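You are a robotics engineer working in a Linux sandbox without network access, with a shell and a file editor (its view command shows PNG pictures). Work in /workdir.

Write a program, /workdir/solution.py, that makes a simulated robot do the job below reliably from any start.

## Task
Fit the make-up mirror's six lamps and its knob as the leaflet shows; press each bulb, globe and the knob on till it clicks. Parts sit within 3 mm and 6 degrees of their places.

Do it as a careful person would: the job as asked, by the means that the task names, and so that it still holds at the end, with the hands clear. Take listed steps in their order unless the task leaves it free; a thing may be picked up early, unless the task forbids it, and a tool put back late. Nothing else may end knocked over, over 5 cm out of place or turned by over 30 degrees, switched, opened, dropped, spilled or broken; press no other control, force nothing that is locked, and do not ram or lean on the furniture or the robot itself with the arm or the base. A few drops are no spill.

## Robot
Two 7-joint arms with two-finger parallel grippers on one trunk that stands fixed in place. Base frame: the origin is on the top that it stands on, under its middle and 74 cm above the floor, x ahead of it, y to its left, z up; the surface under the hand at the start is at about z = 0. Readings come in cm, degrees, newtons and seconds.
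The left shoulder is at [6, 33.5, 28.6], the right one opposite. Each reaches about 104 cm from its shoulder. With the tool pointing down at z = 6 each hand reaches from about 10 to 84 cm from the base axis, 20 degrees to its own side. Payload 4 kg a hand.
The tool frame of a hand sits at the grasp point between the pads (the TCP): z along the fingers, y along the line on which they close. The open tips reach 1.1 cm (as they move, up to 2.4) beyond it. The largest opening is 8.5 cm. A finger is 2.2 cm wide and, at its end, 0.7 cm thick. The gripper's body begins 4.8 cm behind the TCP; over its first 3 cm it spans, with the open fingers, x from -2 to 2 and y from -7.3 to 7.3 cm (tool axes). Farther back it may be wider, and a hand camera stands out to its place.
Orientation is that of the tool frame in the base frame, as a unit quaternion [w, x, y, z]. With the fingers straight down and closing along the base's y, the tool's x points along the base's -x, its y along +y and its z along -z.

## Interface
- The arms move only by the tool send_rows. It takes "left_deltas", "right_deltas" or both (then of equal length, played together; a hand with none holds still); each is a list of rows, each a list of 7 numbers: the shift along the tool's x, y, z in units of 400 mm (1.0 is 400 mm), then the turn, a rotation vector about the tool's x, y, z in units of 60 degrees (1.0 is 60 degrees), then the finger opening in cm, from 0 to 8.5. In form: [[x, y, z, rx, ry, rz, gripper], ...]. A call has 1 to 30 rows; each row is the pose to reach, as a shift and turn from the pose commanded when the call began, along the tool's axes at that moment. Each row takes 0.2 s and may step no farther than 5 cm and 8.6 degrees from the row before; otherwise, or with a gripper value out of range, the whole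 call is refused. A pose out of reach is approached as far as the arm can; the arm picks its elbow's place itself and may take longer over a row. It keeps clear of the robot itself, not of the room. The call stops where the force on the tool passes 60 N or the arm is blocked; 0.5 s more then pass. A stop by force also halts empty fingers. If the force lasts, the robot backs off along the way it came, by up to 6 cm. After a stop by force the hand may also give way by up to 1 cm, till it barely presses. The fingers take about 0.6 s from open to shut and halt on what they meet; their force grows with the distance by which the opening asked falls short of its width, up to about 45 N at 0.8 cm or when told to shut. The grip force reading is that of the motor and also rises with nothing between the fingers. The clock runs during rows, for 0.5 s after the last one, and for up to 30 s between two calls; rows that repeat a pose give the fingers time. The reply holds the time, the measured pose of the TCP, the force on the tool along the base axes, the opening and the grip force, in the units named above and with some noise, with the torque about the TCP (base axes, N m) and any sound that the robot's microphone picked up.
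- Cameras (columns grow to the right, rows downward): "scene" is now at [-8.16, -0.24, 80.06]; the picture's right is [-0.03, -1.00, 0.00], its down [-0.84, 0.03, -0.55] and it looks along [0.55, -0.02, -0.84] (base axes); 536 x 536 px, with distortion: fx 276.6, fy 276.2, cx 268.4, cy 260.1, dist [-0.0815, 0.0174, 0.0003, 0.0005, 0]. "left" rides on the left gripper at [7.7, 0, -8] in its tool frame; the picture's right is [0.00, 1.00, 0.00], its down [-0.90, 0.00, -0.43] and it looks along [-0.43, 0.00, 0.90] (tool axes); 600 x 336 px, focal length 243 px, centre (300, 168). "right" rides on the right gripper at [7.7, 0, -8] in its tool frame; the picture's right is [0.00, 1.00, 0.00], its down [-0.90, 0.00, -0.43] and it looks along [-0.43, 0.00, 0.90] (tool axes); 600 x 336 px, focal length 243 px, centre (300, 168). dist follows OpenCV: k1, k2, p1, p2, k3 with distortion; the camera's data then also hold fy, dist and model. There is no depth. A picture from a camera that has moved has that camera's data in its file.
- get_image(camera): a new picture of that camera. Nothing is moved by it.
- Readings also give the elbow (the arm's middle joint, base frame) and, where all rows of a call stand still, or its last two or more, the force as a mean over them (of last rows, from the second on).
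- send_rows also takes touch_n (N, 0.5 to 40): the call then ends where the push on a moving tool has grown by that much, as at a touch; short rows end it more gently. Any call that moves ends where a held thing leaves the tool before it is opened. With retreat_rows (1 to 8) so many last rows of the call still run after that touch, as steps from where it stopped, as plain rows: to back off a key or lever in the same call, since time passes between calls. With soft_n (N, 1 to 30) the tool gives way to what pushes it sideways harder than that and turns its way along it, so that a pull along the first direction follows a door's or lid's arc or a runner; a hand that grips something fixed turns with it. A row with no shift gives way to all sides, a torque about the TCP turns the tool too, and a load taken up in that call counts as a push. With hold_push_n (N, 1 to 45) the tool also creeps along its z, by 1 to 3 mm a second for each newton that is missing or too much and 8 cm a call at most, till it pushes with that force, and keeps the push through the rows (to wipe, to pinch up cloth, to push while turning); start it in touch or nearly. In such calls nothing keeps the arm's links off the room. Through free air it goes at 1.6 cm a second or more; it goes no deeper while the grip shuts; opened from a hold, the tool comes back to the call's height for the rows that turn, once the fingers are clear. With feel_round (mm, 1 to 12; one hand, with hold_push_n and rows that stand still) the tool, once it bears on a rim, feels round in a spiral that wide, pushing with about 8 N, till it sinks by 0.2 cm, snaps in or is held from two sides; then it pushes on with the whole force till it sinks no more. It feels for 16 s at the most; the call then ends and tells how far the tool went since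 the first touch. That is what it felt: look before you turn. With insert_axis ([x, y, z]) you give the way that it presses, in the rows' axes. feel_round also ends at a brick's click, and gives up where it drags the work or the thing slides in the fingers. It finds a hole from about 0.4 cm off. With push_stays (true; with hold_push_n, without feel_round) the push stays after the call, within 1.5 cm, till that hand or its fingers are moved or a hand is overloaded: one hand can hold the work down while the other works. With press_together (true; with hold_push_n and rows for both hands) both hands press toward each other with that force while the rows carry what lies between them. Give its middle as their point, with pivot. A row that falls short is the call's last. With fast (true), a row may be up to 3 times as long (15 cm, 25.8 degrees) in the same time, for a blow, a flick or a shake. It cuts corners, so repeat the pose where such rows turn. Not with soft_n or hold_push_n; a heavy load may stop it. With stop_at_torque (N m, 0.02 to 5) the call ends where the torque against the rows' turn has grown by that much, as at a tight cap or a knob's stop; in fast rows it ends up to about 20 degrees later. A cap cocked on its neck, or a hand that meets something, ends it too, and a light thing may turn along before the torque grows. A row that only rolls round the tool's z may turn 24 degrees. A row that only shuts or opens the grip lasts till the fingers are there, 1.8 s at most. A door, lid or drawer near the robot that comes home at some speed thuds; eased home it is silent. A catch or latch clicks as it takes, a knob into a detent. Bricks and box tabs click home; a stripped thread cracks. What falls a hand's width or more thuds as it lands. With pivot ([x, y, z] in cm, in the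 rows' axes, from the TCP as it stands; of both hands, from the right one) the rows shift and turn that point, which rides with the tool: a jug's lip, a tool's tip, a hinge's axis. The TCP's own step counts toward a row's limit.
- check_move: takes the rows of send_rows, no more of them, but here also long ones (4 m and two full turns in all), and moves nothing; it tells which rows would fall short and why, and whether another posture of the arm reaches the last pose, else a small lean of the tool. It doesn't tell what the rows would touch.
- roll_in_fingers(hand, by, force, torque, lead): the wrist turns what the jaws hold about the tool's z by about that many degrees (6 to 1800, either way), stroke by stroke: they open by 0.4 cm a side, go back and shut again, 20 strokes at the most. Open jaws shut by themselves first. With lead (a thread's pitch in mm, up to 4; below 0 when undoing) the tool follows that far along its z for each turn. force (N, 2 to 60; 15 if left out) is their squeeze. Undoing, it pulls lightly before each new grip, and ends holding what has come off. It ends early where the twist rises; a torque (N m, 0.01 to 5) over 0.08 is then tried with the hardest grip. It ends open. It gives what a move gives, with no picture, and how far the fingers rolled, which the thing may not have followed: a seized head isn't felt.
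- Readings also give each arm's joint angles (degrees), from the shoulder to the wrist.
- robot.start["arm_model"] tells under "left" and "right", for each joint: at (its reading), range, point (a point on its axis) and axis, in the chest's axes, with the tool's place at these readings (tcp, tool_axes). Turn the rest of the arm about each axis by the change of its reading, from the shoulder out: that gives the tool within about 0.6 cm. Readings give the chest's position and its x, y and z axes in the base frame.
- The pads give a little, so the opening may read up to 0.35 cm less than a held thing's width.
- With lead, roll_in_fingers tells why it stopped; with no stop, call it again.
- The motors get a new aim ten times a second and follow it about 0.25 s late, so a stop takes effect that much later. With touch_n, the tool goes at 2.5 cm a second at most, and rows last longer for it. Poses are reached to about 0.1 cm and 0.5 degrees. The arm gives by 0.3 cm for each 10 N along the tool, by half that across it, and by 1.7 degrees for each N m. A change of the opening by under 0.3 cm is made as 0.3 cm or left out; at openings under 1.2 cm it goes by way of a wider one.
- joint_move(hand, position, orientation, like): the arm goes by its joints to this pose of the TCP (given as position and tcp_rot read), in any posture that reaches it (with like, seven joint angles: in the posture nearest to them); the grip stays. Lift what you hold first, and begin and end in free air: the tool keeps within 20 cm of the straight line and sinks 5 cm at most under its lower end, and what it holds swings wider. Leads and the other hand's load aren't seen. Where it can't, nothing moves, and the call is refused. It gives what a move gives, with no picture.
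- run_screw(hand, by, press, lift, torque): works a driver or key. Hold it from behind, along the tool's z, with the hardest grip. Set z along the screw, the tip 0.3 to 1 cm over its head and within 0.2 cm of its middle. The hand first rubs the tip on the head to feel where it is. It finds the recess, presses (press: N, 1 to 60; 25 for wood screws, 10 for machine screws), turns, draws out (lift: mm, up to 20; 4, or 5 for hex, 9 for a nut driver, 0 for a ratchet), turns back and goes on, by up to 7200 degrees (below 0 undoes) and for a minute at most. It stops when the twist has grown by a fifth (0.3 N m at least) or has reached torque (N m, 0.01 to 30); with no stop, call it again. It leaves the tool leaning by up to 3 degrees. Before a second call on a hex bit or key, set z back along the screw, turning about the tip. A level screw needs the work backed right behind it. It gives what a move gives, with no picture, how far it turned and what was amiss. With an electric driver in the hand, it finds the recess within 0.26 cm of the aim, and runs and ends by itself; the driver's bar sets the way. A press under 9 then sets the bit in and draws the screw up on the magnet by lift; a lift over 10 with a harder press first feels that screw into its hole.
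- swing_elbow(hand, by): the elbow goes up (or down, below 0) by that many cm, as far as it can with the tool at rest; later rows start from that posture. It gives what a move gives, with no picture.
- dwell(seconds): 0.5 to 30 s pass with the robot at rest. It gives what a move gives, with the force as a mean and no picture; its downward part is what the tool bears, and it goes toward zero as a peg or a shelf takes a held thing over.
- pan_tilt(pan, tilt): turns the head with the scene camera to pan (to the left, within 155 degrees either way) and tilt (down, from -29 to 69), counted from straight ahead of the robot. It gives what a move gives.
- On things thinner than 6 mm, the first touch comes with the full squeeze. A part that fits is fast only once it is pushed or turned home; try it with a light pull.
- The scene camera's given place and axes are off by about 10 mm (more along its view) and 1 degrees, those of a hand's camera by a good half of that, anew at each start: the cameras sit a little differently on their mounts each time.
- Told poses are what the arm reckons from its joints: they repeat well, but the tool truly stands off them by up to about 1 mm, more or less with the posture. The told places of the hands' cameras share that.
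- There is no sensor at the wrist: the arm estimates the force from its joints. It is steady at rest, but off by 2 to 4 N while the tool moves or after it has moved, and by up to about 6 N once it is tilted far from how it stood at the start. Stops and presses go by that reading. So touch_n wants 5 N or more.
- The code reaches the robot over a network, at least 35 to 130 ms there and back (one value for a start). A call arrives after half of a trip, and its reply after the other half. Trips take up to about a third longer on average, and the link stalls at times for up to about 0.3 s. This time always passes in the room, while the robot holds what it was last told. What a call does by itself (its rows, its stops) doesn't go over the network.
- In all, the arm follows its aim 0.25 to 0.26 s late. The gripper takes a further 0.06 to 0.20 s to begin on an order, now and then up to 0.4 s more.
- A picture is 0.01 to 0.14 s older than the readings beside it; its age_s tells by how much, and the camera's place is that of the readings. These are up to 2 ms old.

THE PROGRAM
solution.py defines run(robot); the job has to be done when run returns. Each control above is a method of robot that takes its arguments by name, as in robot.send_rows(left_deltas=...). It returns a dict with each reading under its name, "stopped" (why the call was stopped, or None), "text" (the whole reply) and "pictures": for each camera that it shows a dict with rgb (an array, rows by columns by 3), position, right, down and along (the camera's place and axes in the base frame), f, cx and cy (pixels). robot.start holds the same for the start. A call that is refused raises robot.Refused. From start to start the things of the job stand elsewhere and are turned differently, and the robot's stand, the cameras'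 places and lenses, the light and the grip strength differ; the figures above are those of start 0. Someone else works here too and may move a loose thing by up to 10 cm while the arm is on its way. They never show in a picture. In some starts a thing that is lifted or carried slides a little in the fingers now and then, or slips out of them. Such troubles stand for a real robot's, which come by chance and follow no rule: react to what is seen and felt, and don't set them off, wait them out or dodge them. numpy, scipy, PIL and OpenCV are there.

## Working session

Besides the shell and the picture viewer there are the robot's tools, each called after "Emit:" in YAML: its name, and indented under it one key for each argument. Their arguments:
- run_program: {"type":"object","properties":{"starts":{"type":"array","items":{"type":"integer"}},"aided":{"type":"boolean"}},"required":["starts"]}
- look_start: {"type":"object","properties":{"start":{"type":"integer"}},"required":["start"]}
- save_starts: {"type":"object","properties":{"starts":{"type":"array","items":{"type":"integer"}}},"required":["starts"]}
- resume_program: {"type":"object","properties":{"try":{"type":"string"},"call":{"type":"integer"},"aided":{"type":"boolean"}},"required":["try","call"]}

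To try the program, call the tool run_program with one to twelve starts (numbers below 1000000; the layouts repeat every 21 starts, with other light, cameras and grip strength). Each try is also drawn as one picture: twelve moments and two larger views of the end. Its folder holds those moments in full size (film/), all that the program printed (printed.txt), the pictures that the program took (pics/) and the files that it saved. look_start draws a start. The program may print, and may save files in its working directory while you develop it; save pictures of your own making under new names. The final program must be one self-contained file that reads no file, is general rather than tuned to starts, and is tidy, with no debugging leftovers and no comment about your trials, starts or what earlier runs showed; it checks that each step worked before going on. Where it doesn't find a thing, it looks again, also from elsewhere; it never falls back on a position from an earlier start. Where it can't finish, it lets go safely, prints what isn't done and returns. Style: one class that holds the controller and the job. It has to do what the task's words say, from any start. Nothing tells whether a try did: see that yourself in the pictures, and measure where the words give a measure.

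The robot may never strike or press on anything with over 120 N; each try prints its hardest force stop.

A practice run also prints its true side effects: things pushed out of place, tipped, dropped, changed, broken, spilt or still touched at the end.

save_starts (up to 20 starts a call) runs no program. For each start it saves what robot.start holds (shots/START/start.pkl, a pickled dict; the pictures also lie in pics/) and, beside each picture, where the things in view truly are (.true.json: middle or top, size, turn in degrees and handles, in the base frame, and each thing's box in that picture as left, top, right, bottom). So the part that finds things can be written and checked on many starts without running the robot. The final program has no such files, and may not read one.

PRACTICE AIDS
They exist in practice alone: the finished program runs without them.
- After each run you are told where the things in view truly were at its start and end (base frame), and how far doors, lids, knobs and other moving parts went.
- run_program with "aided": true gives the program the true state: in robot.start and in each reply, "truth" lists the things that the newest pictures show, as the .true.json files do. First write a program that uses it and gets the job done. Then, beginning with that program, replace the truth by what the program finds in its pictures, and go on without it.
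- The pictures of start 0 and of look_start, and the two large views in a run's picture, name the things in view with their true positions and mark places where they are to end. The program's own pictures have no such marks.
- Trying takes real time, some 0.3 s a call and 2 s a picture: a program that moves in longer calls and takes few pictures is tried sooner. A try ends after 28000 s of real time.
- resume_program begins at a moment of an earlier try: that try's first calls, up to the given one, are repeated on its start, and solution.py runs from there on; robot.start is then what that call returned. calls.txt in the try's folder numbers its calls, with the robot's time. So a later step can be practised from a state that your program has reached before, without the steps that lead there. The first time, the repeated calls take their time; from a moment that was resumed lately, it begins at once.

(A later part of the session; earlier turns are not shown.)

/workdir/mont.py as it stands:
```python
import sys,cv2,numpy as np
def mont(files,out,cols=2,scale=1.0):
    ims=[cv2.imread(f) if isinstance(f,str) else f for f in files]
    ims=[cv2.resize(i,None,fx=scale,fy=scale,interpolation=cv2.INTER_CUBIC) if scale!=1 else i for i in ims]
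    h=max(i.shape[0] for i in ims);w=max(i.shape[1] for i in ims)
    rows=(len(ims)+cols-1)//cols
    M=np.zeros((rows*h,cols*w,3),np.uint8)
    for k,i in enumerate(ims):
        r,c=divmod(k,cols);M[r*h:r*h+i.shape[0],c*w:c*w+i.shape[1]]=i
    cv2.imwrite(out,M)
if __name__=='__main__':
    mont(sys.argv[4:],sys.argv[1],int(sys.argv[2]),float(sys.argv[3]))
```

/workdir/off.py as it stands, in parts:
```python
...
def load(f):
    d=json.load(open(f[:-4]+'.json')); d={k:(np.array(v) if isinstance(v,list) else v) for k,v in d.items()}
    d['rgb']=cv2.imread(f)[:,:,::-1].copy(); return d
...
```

```bash
cd /workdir; for d in $(ls -d runs/* | tail -6); do echo == $d; ls $d | tr '\n' ' '; echo; cut -c1-250 $d/printed.txt; done
```

```text
== runs/011_start1
calls.txt data.pkl film film.png pics printed.txt solution.py 
go right [ 44.  -37.5   2.9] -> [ 44.04 -37.49   2.84] re 0.30 F [-0.7, 0.0, 2.8] w 4.41 39.2 t 61.6 
collar 12 [-0.02 -0.03  1.88] 90.0 0 4.41 38.6 62.9
collar 15 [ 0.   -0.04  1.81] 90.0 0 4.41 39.0 63.7
collar 15 [-0.02 -0.04  1.83] 90.0 0 4.41 39.0 65.5
collar 15 [-0.04  0.02  1.86] 90.0 0 4.41 38.8 66.8
collar 15 [0.01 0.02 1.83] 90.0 0 4.41 38.9 68.6
collar 14 [ 0.01 -0.01  1.8 ] 90.0 0 4.41 38.7 69.9
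collar 15 [ 0.   -0.06  1.78] 90.0 0 4.41 38.9 71.7
collar 10 [-0.01 -0.01  1.86] 90.0 0 4.41 39.0 72.9
go right [ 44.  -31.3   5.2] -> [ 44.02 -31.3    5.15] re 0.18 F [-2.1, 0.9, 2.4] w 1.55 50.0 t 87.9 
bulb 12 [0.05 0.02 2.57] -180.0 0 1.55 50.1 89.0
bulb 15 [-0.   -0.03  2.62] 180.0 0 1.55 50.0 89.8
bulb 15 [0.   0.04 2.57] -180.0 0 1.55 49.7 91.2
bulb 15 [0.03 0.03 2.63] -180.0 0 1.55 49.9 92.5
bulb 15 [ 0.04 -0.02  2.59] -180.0 0 1.55 49.9 94.3
bulb 14 [0.02 0.05 2.62] -180.0 0 1.55 49.9 95.8
bulb 15 [0.03 0.02 2.62] -180.0 0 1.55 49.9 97.2
bulb 10 [ 0.04 -0.02  2.56] -180.0 0 1.55 50.1 98.2
go right [ 44.  -44.9   5. ] -> [ 44.04 -44.89   5.  ] re 0.11 F [0.2, -0.9, 2.5] w 4.83 49.3 t 114.6 
globe 12 [-0.05 -0.03  1.86] 90.0 0 4.83 49.5 115.7
globe 15 [-0.01 -0.01  1.86] 90.0 0 4.83 48.9 116.5
globe 15 [-0.04  0.07  1.84] 90.0 0 4.83 48.9 118.7
globe 15 [-0.09  0.01  1.8 ] 90.0 0 4.83 48.8 120.0
globe 15 [ 0.01 -0.01  1.83] 90.0 0 4.83 49.1 121.8
globe 14 [0.   0.03 1.86] 90.0 0 4.83 49.3 123.2
globe 15 [-0.01  0.04  1.85] 90.0 0 4.83 49.1 126.2
globe 10 [-0.05 -0.04  1.83] 90.0 0 4.83 49.2 127.9
== runs/011_start2
calls.txt data.pkl film film.png pics printed.txt solution.py 
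go right [ 44.  -37.5   2.9] -> [ 43.99 -37.51   2.92] re 0.35 F [1.1, 0.0, 1.8] w 4.39 22.6 t 61.6 
collar 12 [-0.   -0.    1.92] 90.0 0 4.39 23.3 63.0
collar 15 [-0.03  0.03  1.94] 90.0 0 4.39 23.0 63.9
collar 15 [0.01 0.02 1.99] 97.0 0 4.35 21.6 66.4
collar 15 [-0.01 -0.03  1.97] 97.0 0 4.35 21.8 68.4
collar 15 [0.03 0.05 1.94] 97.0 0 4.35 21.2 70.9
collar 14 [-0.03  0.07  1.97] 97.0 0 4.35 21.8 72.9
collar 15 [0.05 0.01 1.99] 97.0 0 4.35 21.6 75.4
collar 10 [-0.01  0.    1.94] 97.0 0 4.35 21.5 76.3
go right [ 44.  -37.5   2.9] -> [ 44.01 -37.49   2.96] re 0.11 F [1.6, 0.7, 2.3] w 4.35 21.7 t 80.8 stopped in row 18 (right hand): TOUCH
go right [ 44.  -31.3   5.2] -> [ 43.97 -31.34   5.21] re 0.16 F [0.6, 0.4, 1.8] w 1.56 37.8 t 92.3 
bulb 12 [0.04 0.06 2.65] 180.0 0 1.56 38.0 93.3
bulb 15 [0.04 0.02 2.61] 180.0 0 1.56 37.8 94.0
bulb 15 [0.05 0.   2.62] 180.0 0 1.56 37.6 95.4
bulb 15 [0.02 0.   2.56] -180.0 0 1.56 37.5 96.5
bulb 15 [ 0.08 -0.    2.6 ] 180.0 0 1.56 38.3 98.5
bulb 14 [ 0.08 -0.01  2.58] -180.0 0 1.56 37.7 100.0
bulb 15 [0.1  0.01 2.63] 180.0 0 1.56 37.5 101.4
bulb 10 [0.01 0.02 2.69] -180.0 0 1.56 37.5 102.4
go right [ 44.  -44.9   5. ] -> [ 43.97 -44.93   5.  ] re 0.20 F [1.2, 0.8, 0.1] w 4.83 37.8 t 118.4 
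globe 12 [-0.02  0.03  1.74] 90.0 0 4.83 37.9 119.4
globe 15 [-0.    0.05  1.76] 90.0 0 4.83 37.5 120.2
globe 15 [ 0.02 -0.06  1.8 ] 90.0 0 4.83 37.5 122.5
globe 15 [0.02 0.02 1.76] 90.0 0 4.83 37.4 123.8
globe 15 [-0.04  0.03  1.86] 90.0 0 4.83 37.7 126.3
globe 14 [-0.01  0.03  1.82] 90.0 0 4.83 37.9 128.3
globe 15 [-0.   -0.02  1.74] 90.0 0 4.83 37.1 131.2
globe 10 [0.03 0.   1.83] 90.0 0 4.83 37.6 132.9
== runs/011_start3
calls.txt data.pkl film film.png pics printed.txt solution.py 
go right [ 44.  -37.5   2.9] -> [ 44.03 -37.44   2.91] re 0.20 F [0.6, -0.9, 2.0] w 4.4 33.8 t 64.4 
collar 12 [0.   0.01 1.91] 90.0 0 4.4 33.7 66.5
collar 15 [ 0.02 -0.05  1.96] 90.0 0 4.4 33.4 67.5
collar 15 [-0.08 -0.05  1.94] 90.0 1 4.4 33.3 70.1
collar 15 [-0.   -0.02  1.89] 90.0 0 4.4 33.1 72.1
collar 15 [-0.03  0.06  1.9 ] 90.0 0 4.4 32.9 73.9
collar 14 [-0.01  0.03  1.97] 90.0 0 4.4 33.5 75.5
collar 15 [0.01 0.03 1.96] 90.0 0 4.4 33.7 77.5
collar 10 [-0.04  0.    1.87] 90.0 0 4.4 33.4 78.7
go right [ 44.  -31.3   5.2] -> [ 44.03 -31.27   5.16] re 0.23 F [1.0, -1.0, 1.3] w 1.56 42.8 t 94.3 
bulb 12 [-0.08  0.    2.64] 180.0 0 1.56 43.2 95.5
bulb 15 [-0.02  0.04  2.62] 180.0 0 1.56 42.7 96.3
bulb 15 [-0.04  0.    2.59] 180.0 0 1.56 42.6 97.8
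bulb 15 [ 0.03 -0.05  2.62] 180.0 0 1.56 42.5 99.0
bulb 15 [-0.01 -0.05  2.59] 180.0 0 1.56 43.0 100.8
bulb 14 [-0.02  0.02  2.62] 180.0 0 1.56 43.5 102.4
bulb 15 [-0.08  0.01  2.61] 180.0 0 1.56 43.2 103.8
bulb 10 [-0.02  0.04  2.59] -180.0 0 1.56 43.0 104.8
go right [ 44.  -44.9   5. ] -> [ 43.98 -44.84   5.01] re 0.26 F [1.2, -0.9, 0.6] w 4.84 42.3 t 121.1 
globe 12 [-0.02 -0.04  1.77] 90.0 0 4.84 42.1 122.5
globe 15 [0.05 0.03 1.8 ] 90.0 0 4.84 41.9 123.3
globe 15 [-0.01  0.02  1.76] 90.0 0 4.84 42.1 126.3
globe 15 [ 0.07 -0.03  1.83] 90.0 0 4.84 42.3 128.3
globe 15 [ 0.03 -0.    1.75] 90.0 0 4.84 41.9 130.9
globe 14 [ 0.03 -0.    1.82] 90.0 0 4.84 42.1 132.4
globe 15 [0.04 0.02 1.8 ] 90.0 0 4.84 42.0 134.7
globe 10 [ 0.04 -0.04  1.76] 90.0 0 4.84 42.4 135.7
== runs/011_start4
calls.txt data.pkl film film.png pics printed.txt solution.py 
go left [46. 14. 30.] -> [45.32 24.92 30.59] re 41.33 F [0.2, -2.3, 1.2] w 8.51 0.0 t 8.3 left hand out of reach, approached as far as the arm can: row 7 (row 7: joint 6, 7 at its end (1 is at the shoulder); short by 1.0 cm and 4.0 degrees)
go left [47. 16. 20.] -> [47.32 25.75 20.51] re 41.33 F [-0.4, -0.2, 3.1] w 8.51 0.0 t 9.5 
go left [47. 12. 20.] -> [47.15 25.68 20.53] re 124.98 F [2.2, 0.4, 0.6] w 8.51 0.1 t 10.7 left hand out of reach, approached as far as the arm can: row 2 (row 2: joint 6, 7 at its end (1 is at the shoulder); short by 0.4 cm and 9.0 degrees)
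go left [47. 12. 14.] -> [47.05 25.67 20.5 ] re 145.04 F [2.6, 0.6, 0.8] w 8.51 0.1 t 11.6 left hand out of reach, approached as far as the arm can: row 1 (row 1: joint 6, 7 at its end (1 is at the shoulder); short by 0.5 cm and 7.0 degrees)
go left [43. 18. 12.] -> [46.89 18.47 18.53] re 144.84 F [0.2, 0.2, 0.2] w 8.51 0.1 t 14.7 
go left [47. 21. 12.] -> [41.94 18.36 18.45] re 145.04 F [-0.4, -0.2, 0.3] w 8.51 0.1 t 17.8 
go left [43. 32. 24.] -> [38.84  7.08 30.44] re 145.28 F [0.2, -1.5, -1.6] w 8.51 0.0 t 19.5 
go left [43. 44. 24.] -> [31.95 -2.81 30.44] re 145.12 F [1.5, -1.8, 1.4] w 8.51 0.1 t 21.1 
go left [43. 56. 24.] -> [ 25.14 -12.7   30.42] re 145.27 F [0.3, -0.7, 0.1] w 8.51 0.1 t 24.2 
go left [40. 55. 30.] -> [ 28.06 -13.57  36.52] re 144.97 F [-0.3, 0.8, -0.1] w 8.51 0.0 t 26.3 
go right [ 44.  -27.5   2.9] -> [ 43.96 -27.5    2.84] re 0.30 F [0.9, 0.9, 0.8] w 3.73 0.1 t 63.1 
collar 12 [-3.09 -0.86 11.03] 85.0 0 3.73 0.0 64.4
collar 15 [-3.05 -0.76 13.96] 85.0 0 3.73 0.0 65.2
collar 15 [-17.56   4.49  13.91] 90.0 0 3.73 0.0 67.0
collar 15 [-17.55  -4.46  13.86] 90.0 0 3.73 0.2 68.2
go right [ 38. -10.  15.] -> [ 42.07 -10.05  14.97] re 0.30 F [1.1, -0.2, 1.6] w 3.73 0.1 t 69.8 right hand out of reach, approached as far as the arm can: row 5 (row 5: the arm would meet the other arm; short by 1.1 cm and 0.0 degrees)
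collar 15 [-17.49  -5.64  13.89] 90.0 0 3.73 0.1 69.8
go right [ 47. -10.  14.] -> [ 51.19 -10.01  14.  ] re 0.49 F [0.6, 0.0, 0.9] w 3.73 0.1 t 71.1 
collar 14 [-20.54  -7.97  12.93] 85.0 0 3.73 0.1 71.1
go right [ 44.  -27.5  15. ] -> [ 48.12 -27.48  15.  ] re 0.30 F [0.2, -0.2, 0.3] w 3.73 0.1 t 73.7 
collar 15 [-3.07 -4.91 13.99] 85.0 0 3.73 0.1 73.7
go right [ 44.  -27.5  10. ] -> [ 48.1  -27.53   9.95] re 0.23 F [0.8, 0.0, 1.5] w 3.73 0.0 t 75.4 
collar 10 [-2.98 -4.91  8.94] 85.0 0 3.73 0.0 75.4
go right [ 44.  -27.5   2.9] -> [ 48.13 -27.48   3.73] re 0.23 F [0.8, -0.1, 2.3] w 3.73 0.0 t 79.6 stopped in row 18 (right hand): TOUCH
go right [ 44.   -27.5    3.73] -> [ 48.13 -27.48   3.73] re 0.23 F [1.0, -0.2, 1.4] w 5.63 0.0 t 80.8 
go right [ 44.  -27.5  14. ] -> [ 48.15 -27.56  13.97] re 0.23 F [0.4, -0.1, 0.3] w 5.59 0.0 t 82.8 
go right [ 44.  -21.3  14. ] -> [ 48.08 -21.39  13.89] re 0.36 F [0.2, 0.5, 0.2] w 3.04 0.1 t 84.6 
go right [ 44.  -21.3  14. ] -> [ 48.07 -21.29  13.99] re 0.23 F [0.9, 0.5, 0.0] w 3.04 0.1 t 86.2 
go right [ 44.  -21.3  14. ] -> [ 48.09 -21.3   13.99] re 0.23 F [1.1, 0.3, 0.1] w 3.04 0.0 t 87.0 
go right [ 44.  -21.3   5.2] -> [ 48.12 -21.25   5.23] re 0.23 F [1.5, 0.2, 0.6] w 2.99 0.0 t 91.1 
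go right [ 44.  -21.3   5.2] -> [ 48.12 -21.25   5.21] re 0.23 F [1.5, -0.1, 0.6] w 0.0 38.6 t 92.8 
go right [ 44.  -21.3  12. ] -> [ 48.13 -21.3   11.99] re 0.30 F [-0.1, 0.2, 1.0] w 0.0 38.1 t 94.1 
bulb 12 [-0.05  3.36  9.39] 180.0 0 0.0 38.1 94.1
go right [ 44.  -21.3  15. ] -> [ 48.14 -21.29  15.01] re 0.33 F [1.4, 1.1, 0.6] w 0.0 38.8 t 94.9 
bulb 15 [-0.08  3.36 12.41] 180.0 0 0.0 38.8 94.9
go right [ 47. -10.  15.] -> [ 51.09 -10.03  14.95] re 0.30 F [0.9, 0.3, 1.1] w 0.0 39.0 t 96.4 
bulb 15 [-11.32   0.4   12.3 ] 180.0 0 0.0 39.0 96.4
go right [ 56. -10.  15.] -> [ 60.15 -10.04  14.94] re 0.40 F [-0.1, 1.4, 0.9] w 0.0 38.5 t 97.6 
bulb 15 [-11.31  -8.65  12.3 ] 180.0 0 0.0 38.5 97.6
go right [ 38. -10.  15.] -> [ 42.07 -10.02  15.03] re 0.40 F [1.2, 0.6, -0.3] w 0.0 38.2 t 99.4 
bulb 15 [-11.32   1.83  12.41] 180.0 0 0.0 38.2 99.4
go right [ 47. -10.  14.] -> [51.16 -9.96 13.92] re 0.30 F [-0.2, -0.6, 1.2] w 0.0 38.9 t 100.9 
bulb 14 [-11.39   0.32  11.27] 180.0 0 0.0 38.9 100.9
go right [ 44.  -21.3  15. ] -> [ 48.12 -21.37  14.98] re 0.44 F [1.7, 0.6, 1.3] w 0.0 38.1 t 102.3 
bulb 15 [-0.03  3.36 12.38] 180.0 0 0.0 38.1 102.3
go right [ 44.  -21.3  10. ] -> [ 48.09 -21.24   9.93] re 0.23 F [1.1, 0.1, 1.0] w 0.0 38.1 t 103.3 
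bulb 10 [-0.09  3.41  7.33] 180.0 0 0.0 38.1 103.3
go right [ 44.  -21.3   5.2] -> [ 48.11 -21.28   5.08] re 0.23 F [0.1, -0.4, 1.0] w 0.0 38.8 t 106.3 
go right [ 44.  -21.3   5.2] -> [ 48.11 -21.3    5.19] re 0.23 F [0.6, -0.6, 0.7] w 2.99 0.0 t 107.5 
go right [ 44.  -21.3  14. ] -> [ 48.08 -21.32  13.97] re 0.36 F [-0.8, -0.3, -1.0] w 2.99 0.0 t 108.7 
go right [ 44.  -34.9  14. ] -> [ 48.09 -34.97  13.93] re 0.28 F [1.1, 1.2, 0.4] w 6.39 0.0 t 111.7 
go right [ 44.  -34.9  14. ] -> [ 48.09 -34.9   13.96] re 0.16 F [1.0, 1.3, 0.4] w 6.39 0.1 t 112.6 
go right [ 44.  -34.9  14. ] -> [ 48.09 -34.9   13.96] re 0.16 F [1.0, 1.4, 0.5] w 6.39 0.1 t 113.4 
go right [ 44.  -34.9   5. ] -> [ 48.11 -34.9    4.91] re 0.16 F [1.1, 1.1, 1.6] w 6.39 0.0 t 117.6 
go right [ 44.  -34.9   5. ] -> [ 48.1  -34.89   4.91] re 0.16 F [0.9, 1.1, 1.5] w 4.0 0.0 t 119.3 
go right [ 44.  -34.9  12. ] -> [ 48.11 -34.87  12.01] re 0.26 F [0.8, -0.2, 0.5] w 4.0 0.1 t 120.4 
globe 12 [3.35 0.05 8.82] 90.0 0 4.0 0.1 120.4
go right [ 44.  -34.9  15. ] -> [ 48.07 -34.88  15.03] re 0.26 F [1.2, 0.7, 0.3] w 4.0 0.2 t 121.2 
globe 15 [ 3.38  0.04 11.84] 90.0 0 4.0 0.2 121.2
go right [ 47. -10.  15.] -> [ 51.09 -10.01  14.94] re 0.00 F [0.3, 0.0, 1.3] w 4.0 0.0 t 123.5 
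globe 15 [ 0.41 24.89 11.74] 90.0 0 4.0 0.0 123.5
go right [ 56. -10.  15.] -> [60.09 -9.99 14.9 ] re 0.26 F [0.3, 0.0, 0.3] w 4.0 0.0 t 124.8 
globe 15 [-8.54 24.93 11.68] 90.0 0 4.0 0.0 124.8
go right [ 38. -10.  15.] -> [ 42.06 -10.01  15.  ] re 0.36 F [1.3, 0.5, 0.5] w 4.0 0.0 t 127.6 
globe 15 [ 1.87 24.91 11.76] 90.0 0 4.0 0.0 127.6
go right [ 47. -10.  14.] -> [ 51.18 -10.07  13.93] re 0.26 F [0.7, 0.3, 1.0] w 4.0 0.0 t 128.9 
globe 14 [-7.14 24.85 10.71] 90.0 0 4.0 0.0 128.9
go right [ 44.  -34.9  15. ] -> [ 48.11 -34.94  14.98] re 0.36 F [1.3, 0.0, 1.2] w 4.0 0.1 t 131.1 
globe 15 [-4.13  0.03 11.77] 90.0 0 4.0 0.1 131.1
go right [ 44.  -34.9  10. ] -> [ 48.1  -34.94   9.94] re 0.11 F [0.1, 1.3, 1.5] w 4.0 0.0 t 132.1 
globe 10 [-4.1  -0.03  6.74] 90.0 0 4.0 0.0 132.1
go right [ 44.  -34.9   5. ] -> [ 48.1 -34.9   4.9] re 0.11 F [0.4, -0.9, 1.2] w 4.0 0.0 t 135.3 
go right [ 44.  -34.9   5. ] -> [ 48.09 -34.9    4.9 ] re 0.11 F [0.6, -1.0, 1.2] w 6.39 0.2 t 136.5 
go right [ 44.  -34.9  14. ] -> [ 48.11 -34.87  14.  ] re 0.16 F [0.9, 1.2, -0.1] w 6.39 0.1 t 137.8 
== runs/011_start5
calls.txt data.pkl film film.png pics printed.txt solution.py 
go right [ 43.9 -32.6   2.9] -> [ 43.92 -32.62   2.96] re 0.27 F [-0.4, 0.2, 1.7] w 4.39 29.0 t 66.2 
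collar 12 [0.03 0.   1.99] 89.0 0 4.39 28.6 67.7
collar 15 [-0.02 -0.02  2.02] 89.0 0 4.39 28.8 69.3
collar 15 [0.05 0.   1.94] 89.0 0 4.39 28.5 71.1
collar 15 [ 0.03 -0.02  1.99] 89.0 0 4.39 28.5 72.4
collar 15 [ 0.06 -0.02  1.95] 89.0 0 4.39 28.7 75.0
collar 14 [0.   0.04 2.01] 89.0 0 4.39 28.8 77.0
collar 15 [-0.01  0.04  1.94] 89.0 0 4.39 29.2 78.8
collar 10 [0.02 0.03 2.  ] 89.0 0 4.39 28.9 79.8
go right [ 43.9 -32.6   2.9] -> [ 43.91 -32.58   2.96] re 0.14 F [-0.9, 0.2, -0.6] w 4.39 28.9 t 84.4 stopped in row 18 (right hand): TOUCH
go right [ 44.  -26.4   5.2] -> [ 43.93 -26.34   5.2 ] re 0.18 F [-0.4, 0.6, 0.1] w 1.56 36.8 t 95.6 
bulb 12 [-0.05 -0.01  2.69] 179.0 0 1.56 37.2 97.5
bulb 15 [-0.08 -0.03  2.68] 179.0 0 1.56 36.8 98.3
bulb 15 [-0.04  0.03  2.61] 179.0 0 1.56 36.9 100.5
bulb 15 [-0.11 -0.01  2.62] 179.0 0 1.56 36.7 101.7
bulb 15 [0.01 0.02 2.64] 179.0 0 1.56 36.9 104.2
bulb 14 [-0.01  0.01  2.65] 179.0 0 1.56 37.0 106.3
bulb 15 [-0.06  0.04  2.65] 179.0 0 1.56 36.8 108.5
bulb 10 [-0.1   0.01  2.69] 179.0 0 1.56 37.2 109.6
go right [ 43.8 -40.    5. ] -> [ 43.81 -39.96   4.93] re 0.20 F [-0.5, -0.4, 0.2] w 4.84 36.0 t 126.4 
globe 12 [0.02 0.01 1.75] 89.0 0 4.84 35.7 127.8
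globe 15 [-0.    0.01  1.73] 89.0 0 4.84 36.1 128.6
globe 15 [-0.03 -0.07  1.76] 89.0 0 4.84 36.6 130.9
globe 15 [-0.06 -0.03  1.73] 89.0 0 4.84 36.3 132.3
globe 15 [-0.02  0.04  1.74] 89.0 0 4.84 36.0 134.1
globe 14 [-0.02  0.01  1.72] 89.0 0 4.84 36.2 136.2
globe 15 [-0.1   0.    1.78] 89.0 0 4.84 36.1 138.5
globe 10 [-0.06  0.02  1.77] 89.0 0 4.84 35.7 139.7
== runs/011_start7
calls.txt data.pkl film film.png pics printed.txt solution.py 
go right [ 44.7 -38.1   2.9] -> [ 44.69 -38.13   2.92] re 0.16 F [-0.5, -1.6, 0.0] w 3.72 0.1 t 58.8 
collar 12 [ 3.11  0.83 11.08] 83.0 0 3.72 0.1 60.1
collar 15 [ 3.09  0.83 14.09] 83.0 0 3.72 0.0 60.8
collar 15 [-14.39  -1.37  14.02] 83.0 0 3.72 0.1 62.6
collar 15 [-14.34 -10.38  13.94] 83.0 0 3.72 0.0 63.8
collar 15 [-14.33   7.54  14.02] 83.0 0 3.72 0.0 65.7
collar 14 [-17.33   5.16  12.96] 90.0 0 3.72 0.2 67.0
collar 15 [-0.04 -7.56 13.95] 90.0 0 3.72 0.1 68.8
collar 10 [ 0.01 -7.48  9.  ] 90.0 0 3.72 0.1 69.8
go right [ 44.7 -31.9   5.2] -> [ 44.64 -31.94   5.18] re 0.16 F [-2.3, -1.3, 0.4] w 1.56 43.6 t 84.7 
bulb 12 [0.06 0.02 2.68] -180.0 0 1.56 43.5 85.7
bulb 15 [0.05 0.06 2.63] -180.0 0 1.56 43.6 86.4
bulb 15 [0.07 0.1  2.64] -180.0 0 1.56 43.7 87.8
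bulb 15 [0.1  0.08 2.69] -180.0 0 1.56 43.6 89.0
bulb 15 [0.06 0.06 2.63] -180.0 0 1.56 43.7 90.9
bulb 14 [0.08 0.03 2.63] -180.0 0 1.56 43.8 92.1
bulb 15 [0.11 0.04 2.65] -180.0 0 1.56 43.5 93.5
bulb 10 [0.08 0.06 2.61] -180.0 0 1.56 44.3 94.4
go right [ 44.7 -45.5   5. ] -> [ 44.66 -45.54   5.03] re 0.28 F [-0.2, -0.5, 2.1] w 4.85 43.6 t 110.0 
globe 12 [0.11 0.02 1.84] 90.0 0 4.85 43.3 111.2
globe 15 [0.1  0.01 1.9 ] 90.0 0 4.85 43.3 111.9
globe 15 [ 0.11 -0.04  1.82] 90.0 0 4.85 43.3 114.2
globe 15 [ 0.09 -0.02  1.87] 90.0 0 4.85 42.8 115.5
globe 15 [ 0.08 -0.02  1.89] 90.0 0 4.85 42.9 117.3
globe 14 [ 0.12 -0.04  1.82] 90.0 0 4.85 43.1 118.5
globe 15 [0.06 0.04 1.78] 90.0 0 4.85 43.4 120.7
globe 10 [ 0.11 -0.01  1.85] 90.0 0 4.85 43.4 121.6
```

```bash
cd /workdir; python3 - <<'E'
import pickle
from mont import *
ims=[]
for s in (1,2,3,5,7):
    d=pickle.load(open(f'runs/011_start{s}/data.pkl','rb'))
    sv=[x for x in d if x[0]=='survey']
    ims+=[sv[i][2]['rgb'][:,:,::-1] for i in (0,1,3)]
mont(ims,'v/a.png',3)
for s in range(21):
    d=pickle.load(open(f'shots/{s}/start.pkl','rb'))
    print(s,d['left_position'],[round(a) for a in d['left_joint angles']],d['right_position'],[round(a) for a in d['right_joint angles']],d['pictures']['left']['f'],d['pictures']['right']['f'])
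E
```

```text
0 [42.95, 16.46, 35.49] [3, 15, -28, 82, 7, 85, 149] [36.51, -9.08, 33.27] [22, 12, -20, 89, 4, 80, 138] 242.8 242.8
1 [47.96, 25.49, 30.16] [-33, 34, -74, 86, 33, 85, 139] [43.13, -15.9, 27.53] [-7, 21, -44, 93, 15, 72, 140] 242.8 242.8
2 [42.58, 17.39, 31.34] [-2, 15, -33, 90, 8, 77, 148] [43.04, -16.23, 32.04] [-8, 19, -45, 87, 13, 80, 143] 242.8 242.8
3 [42.82, 16.78, 27.27] [-4, 19, -36, 95, 12, 70, 145] [50.66, -19.61, 25.43] [-14, 32, -50, 85, 25, 75, 141] 242.8 242.8
4 [44.61, 37.73, 31.22] [45, 20, 71, 94, -19, 80, -151] [37.17, -5.76, 32.54] [31, 15, -13, 86, 4, 79, 136] 242.8 242.8
5 [39.92, 22.72, 29.61] [-40, 30, -86, 99, 30, 81, 129] [43.05, -16.12, 34.8] [-8, 18, -45, 83, 13, 84, 143] 242.8 242.8
6 [43.62, 14.49, 33.08] [4, 18, -31, 84, 9, 81, 145] [43.09, -16.1, 28.53] [-7, 20, -44, 92, 14, 74, 141] 242.8 242.8
7 [47.67, 26.09, 25.59] [-30, 30, -60, 93, 27, 73, 145] [42.35, -17.89, 33.83] [-14, 17, -49, 87, 13, 82, 144] 242.8 242.8
8 [41.68, 19.35, 33.18] [-26, 21, -66, 89, 19, 82, 139] [43.75, -14.46, 30.37] [-1, 20, -38, 87, 12, 77, 142] 242.8 242.8
9 [42.4, 17.8, 32.89] [-7, 15, -39, 88, 10, 80, 147] [43.49, -14.81, 30.21] [0, 19, -36, 88, 12, 76, 143] 242.8 242.8
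10 [42.58, 17.27, 31.15] [-2, 16, -33, 90, 9, 77, 148] [40.96, -20.86, 35.54] [-22, 13, -52, 88, 10, 84, 150] 242.8 242.8
11 [47.38, 26.64, 30.05] [-22, 21, -43, 88, 14, 77, 157] [44.94, -9.71, 30.96] [10, 23, -31, 80, 12, 80, 139] 242.8 242.8
12 [43.65, 14.45, 35.35] [5, 17, -30, 80, 8, 85, 146] [44.07, -13.4, 34.07] [0, 20, -39, 80, 13, 84, 141] 242.8 242.8
13 [50.23, 37.52, 35.37] [28, 22, 53, 77, -18, 89, -157] [45.17, -8.47, 32.05] [19, 22, -19, 77, 7, 82, 142] 242.8 242.8
14 [43.24, 15.59, 26.0] [-5, 22, -41, 95, 15, 69, 140] [44.27, -12.53, 29.41] [4, 22, -35, 86, 13, 76, 140] 242.8 242.8
15 [48.79, 40.15, 34.19] [30, 24, 62, 81, -21, 87, -150] [53.44, -9.58, 25.05] [9, 36, -33, 72, 19, 77, 140] 242.8 242.8
16 [53.69, 37.66, 27.7] [24, 29, 48, 82, -22, 79, -155] [37.59, -1.42, 30.44] [43, 20, -2, 83, 1, 77, 134] 242.8 242.8
17 [39.38, 23.77, 34.39] [-44, 34, -99, 93, 34, 92, 125] [36.27, -9.96, 34.3] [21, 10, -19, 89, 4, 81, 139] 242.8 242.8
18 [53.41, 33.57, 27.66] [-37, 39, -67, 80, 36, 84, 151] [36.41, -9.38, 35.49] [22, 11, -19, 86, 4, 84, 138] 242.8 242.8
19 [43.72, 14.25, 26.64] [0, 22, -37, 92, 14, 71, 140] [49.43, -22.67, 29.66] [-21, 29, -54, 83, 23, 80, 146] 242.8 242.8
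20 [45.8, 29.26, 33.69] [-38, 23, -64, 86, 20, 84, 154] [43.58, -14.69, 25.2] [-1, 22, -37, 94, 14, 68, 140] 242.8 242.8
```

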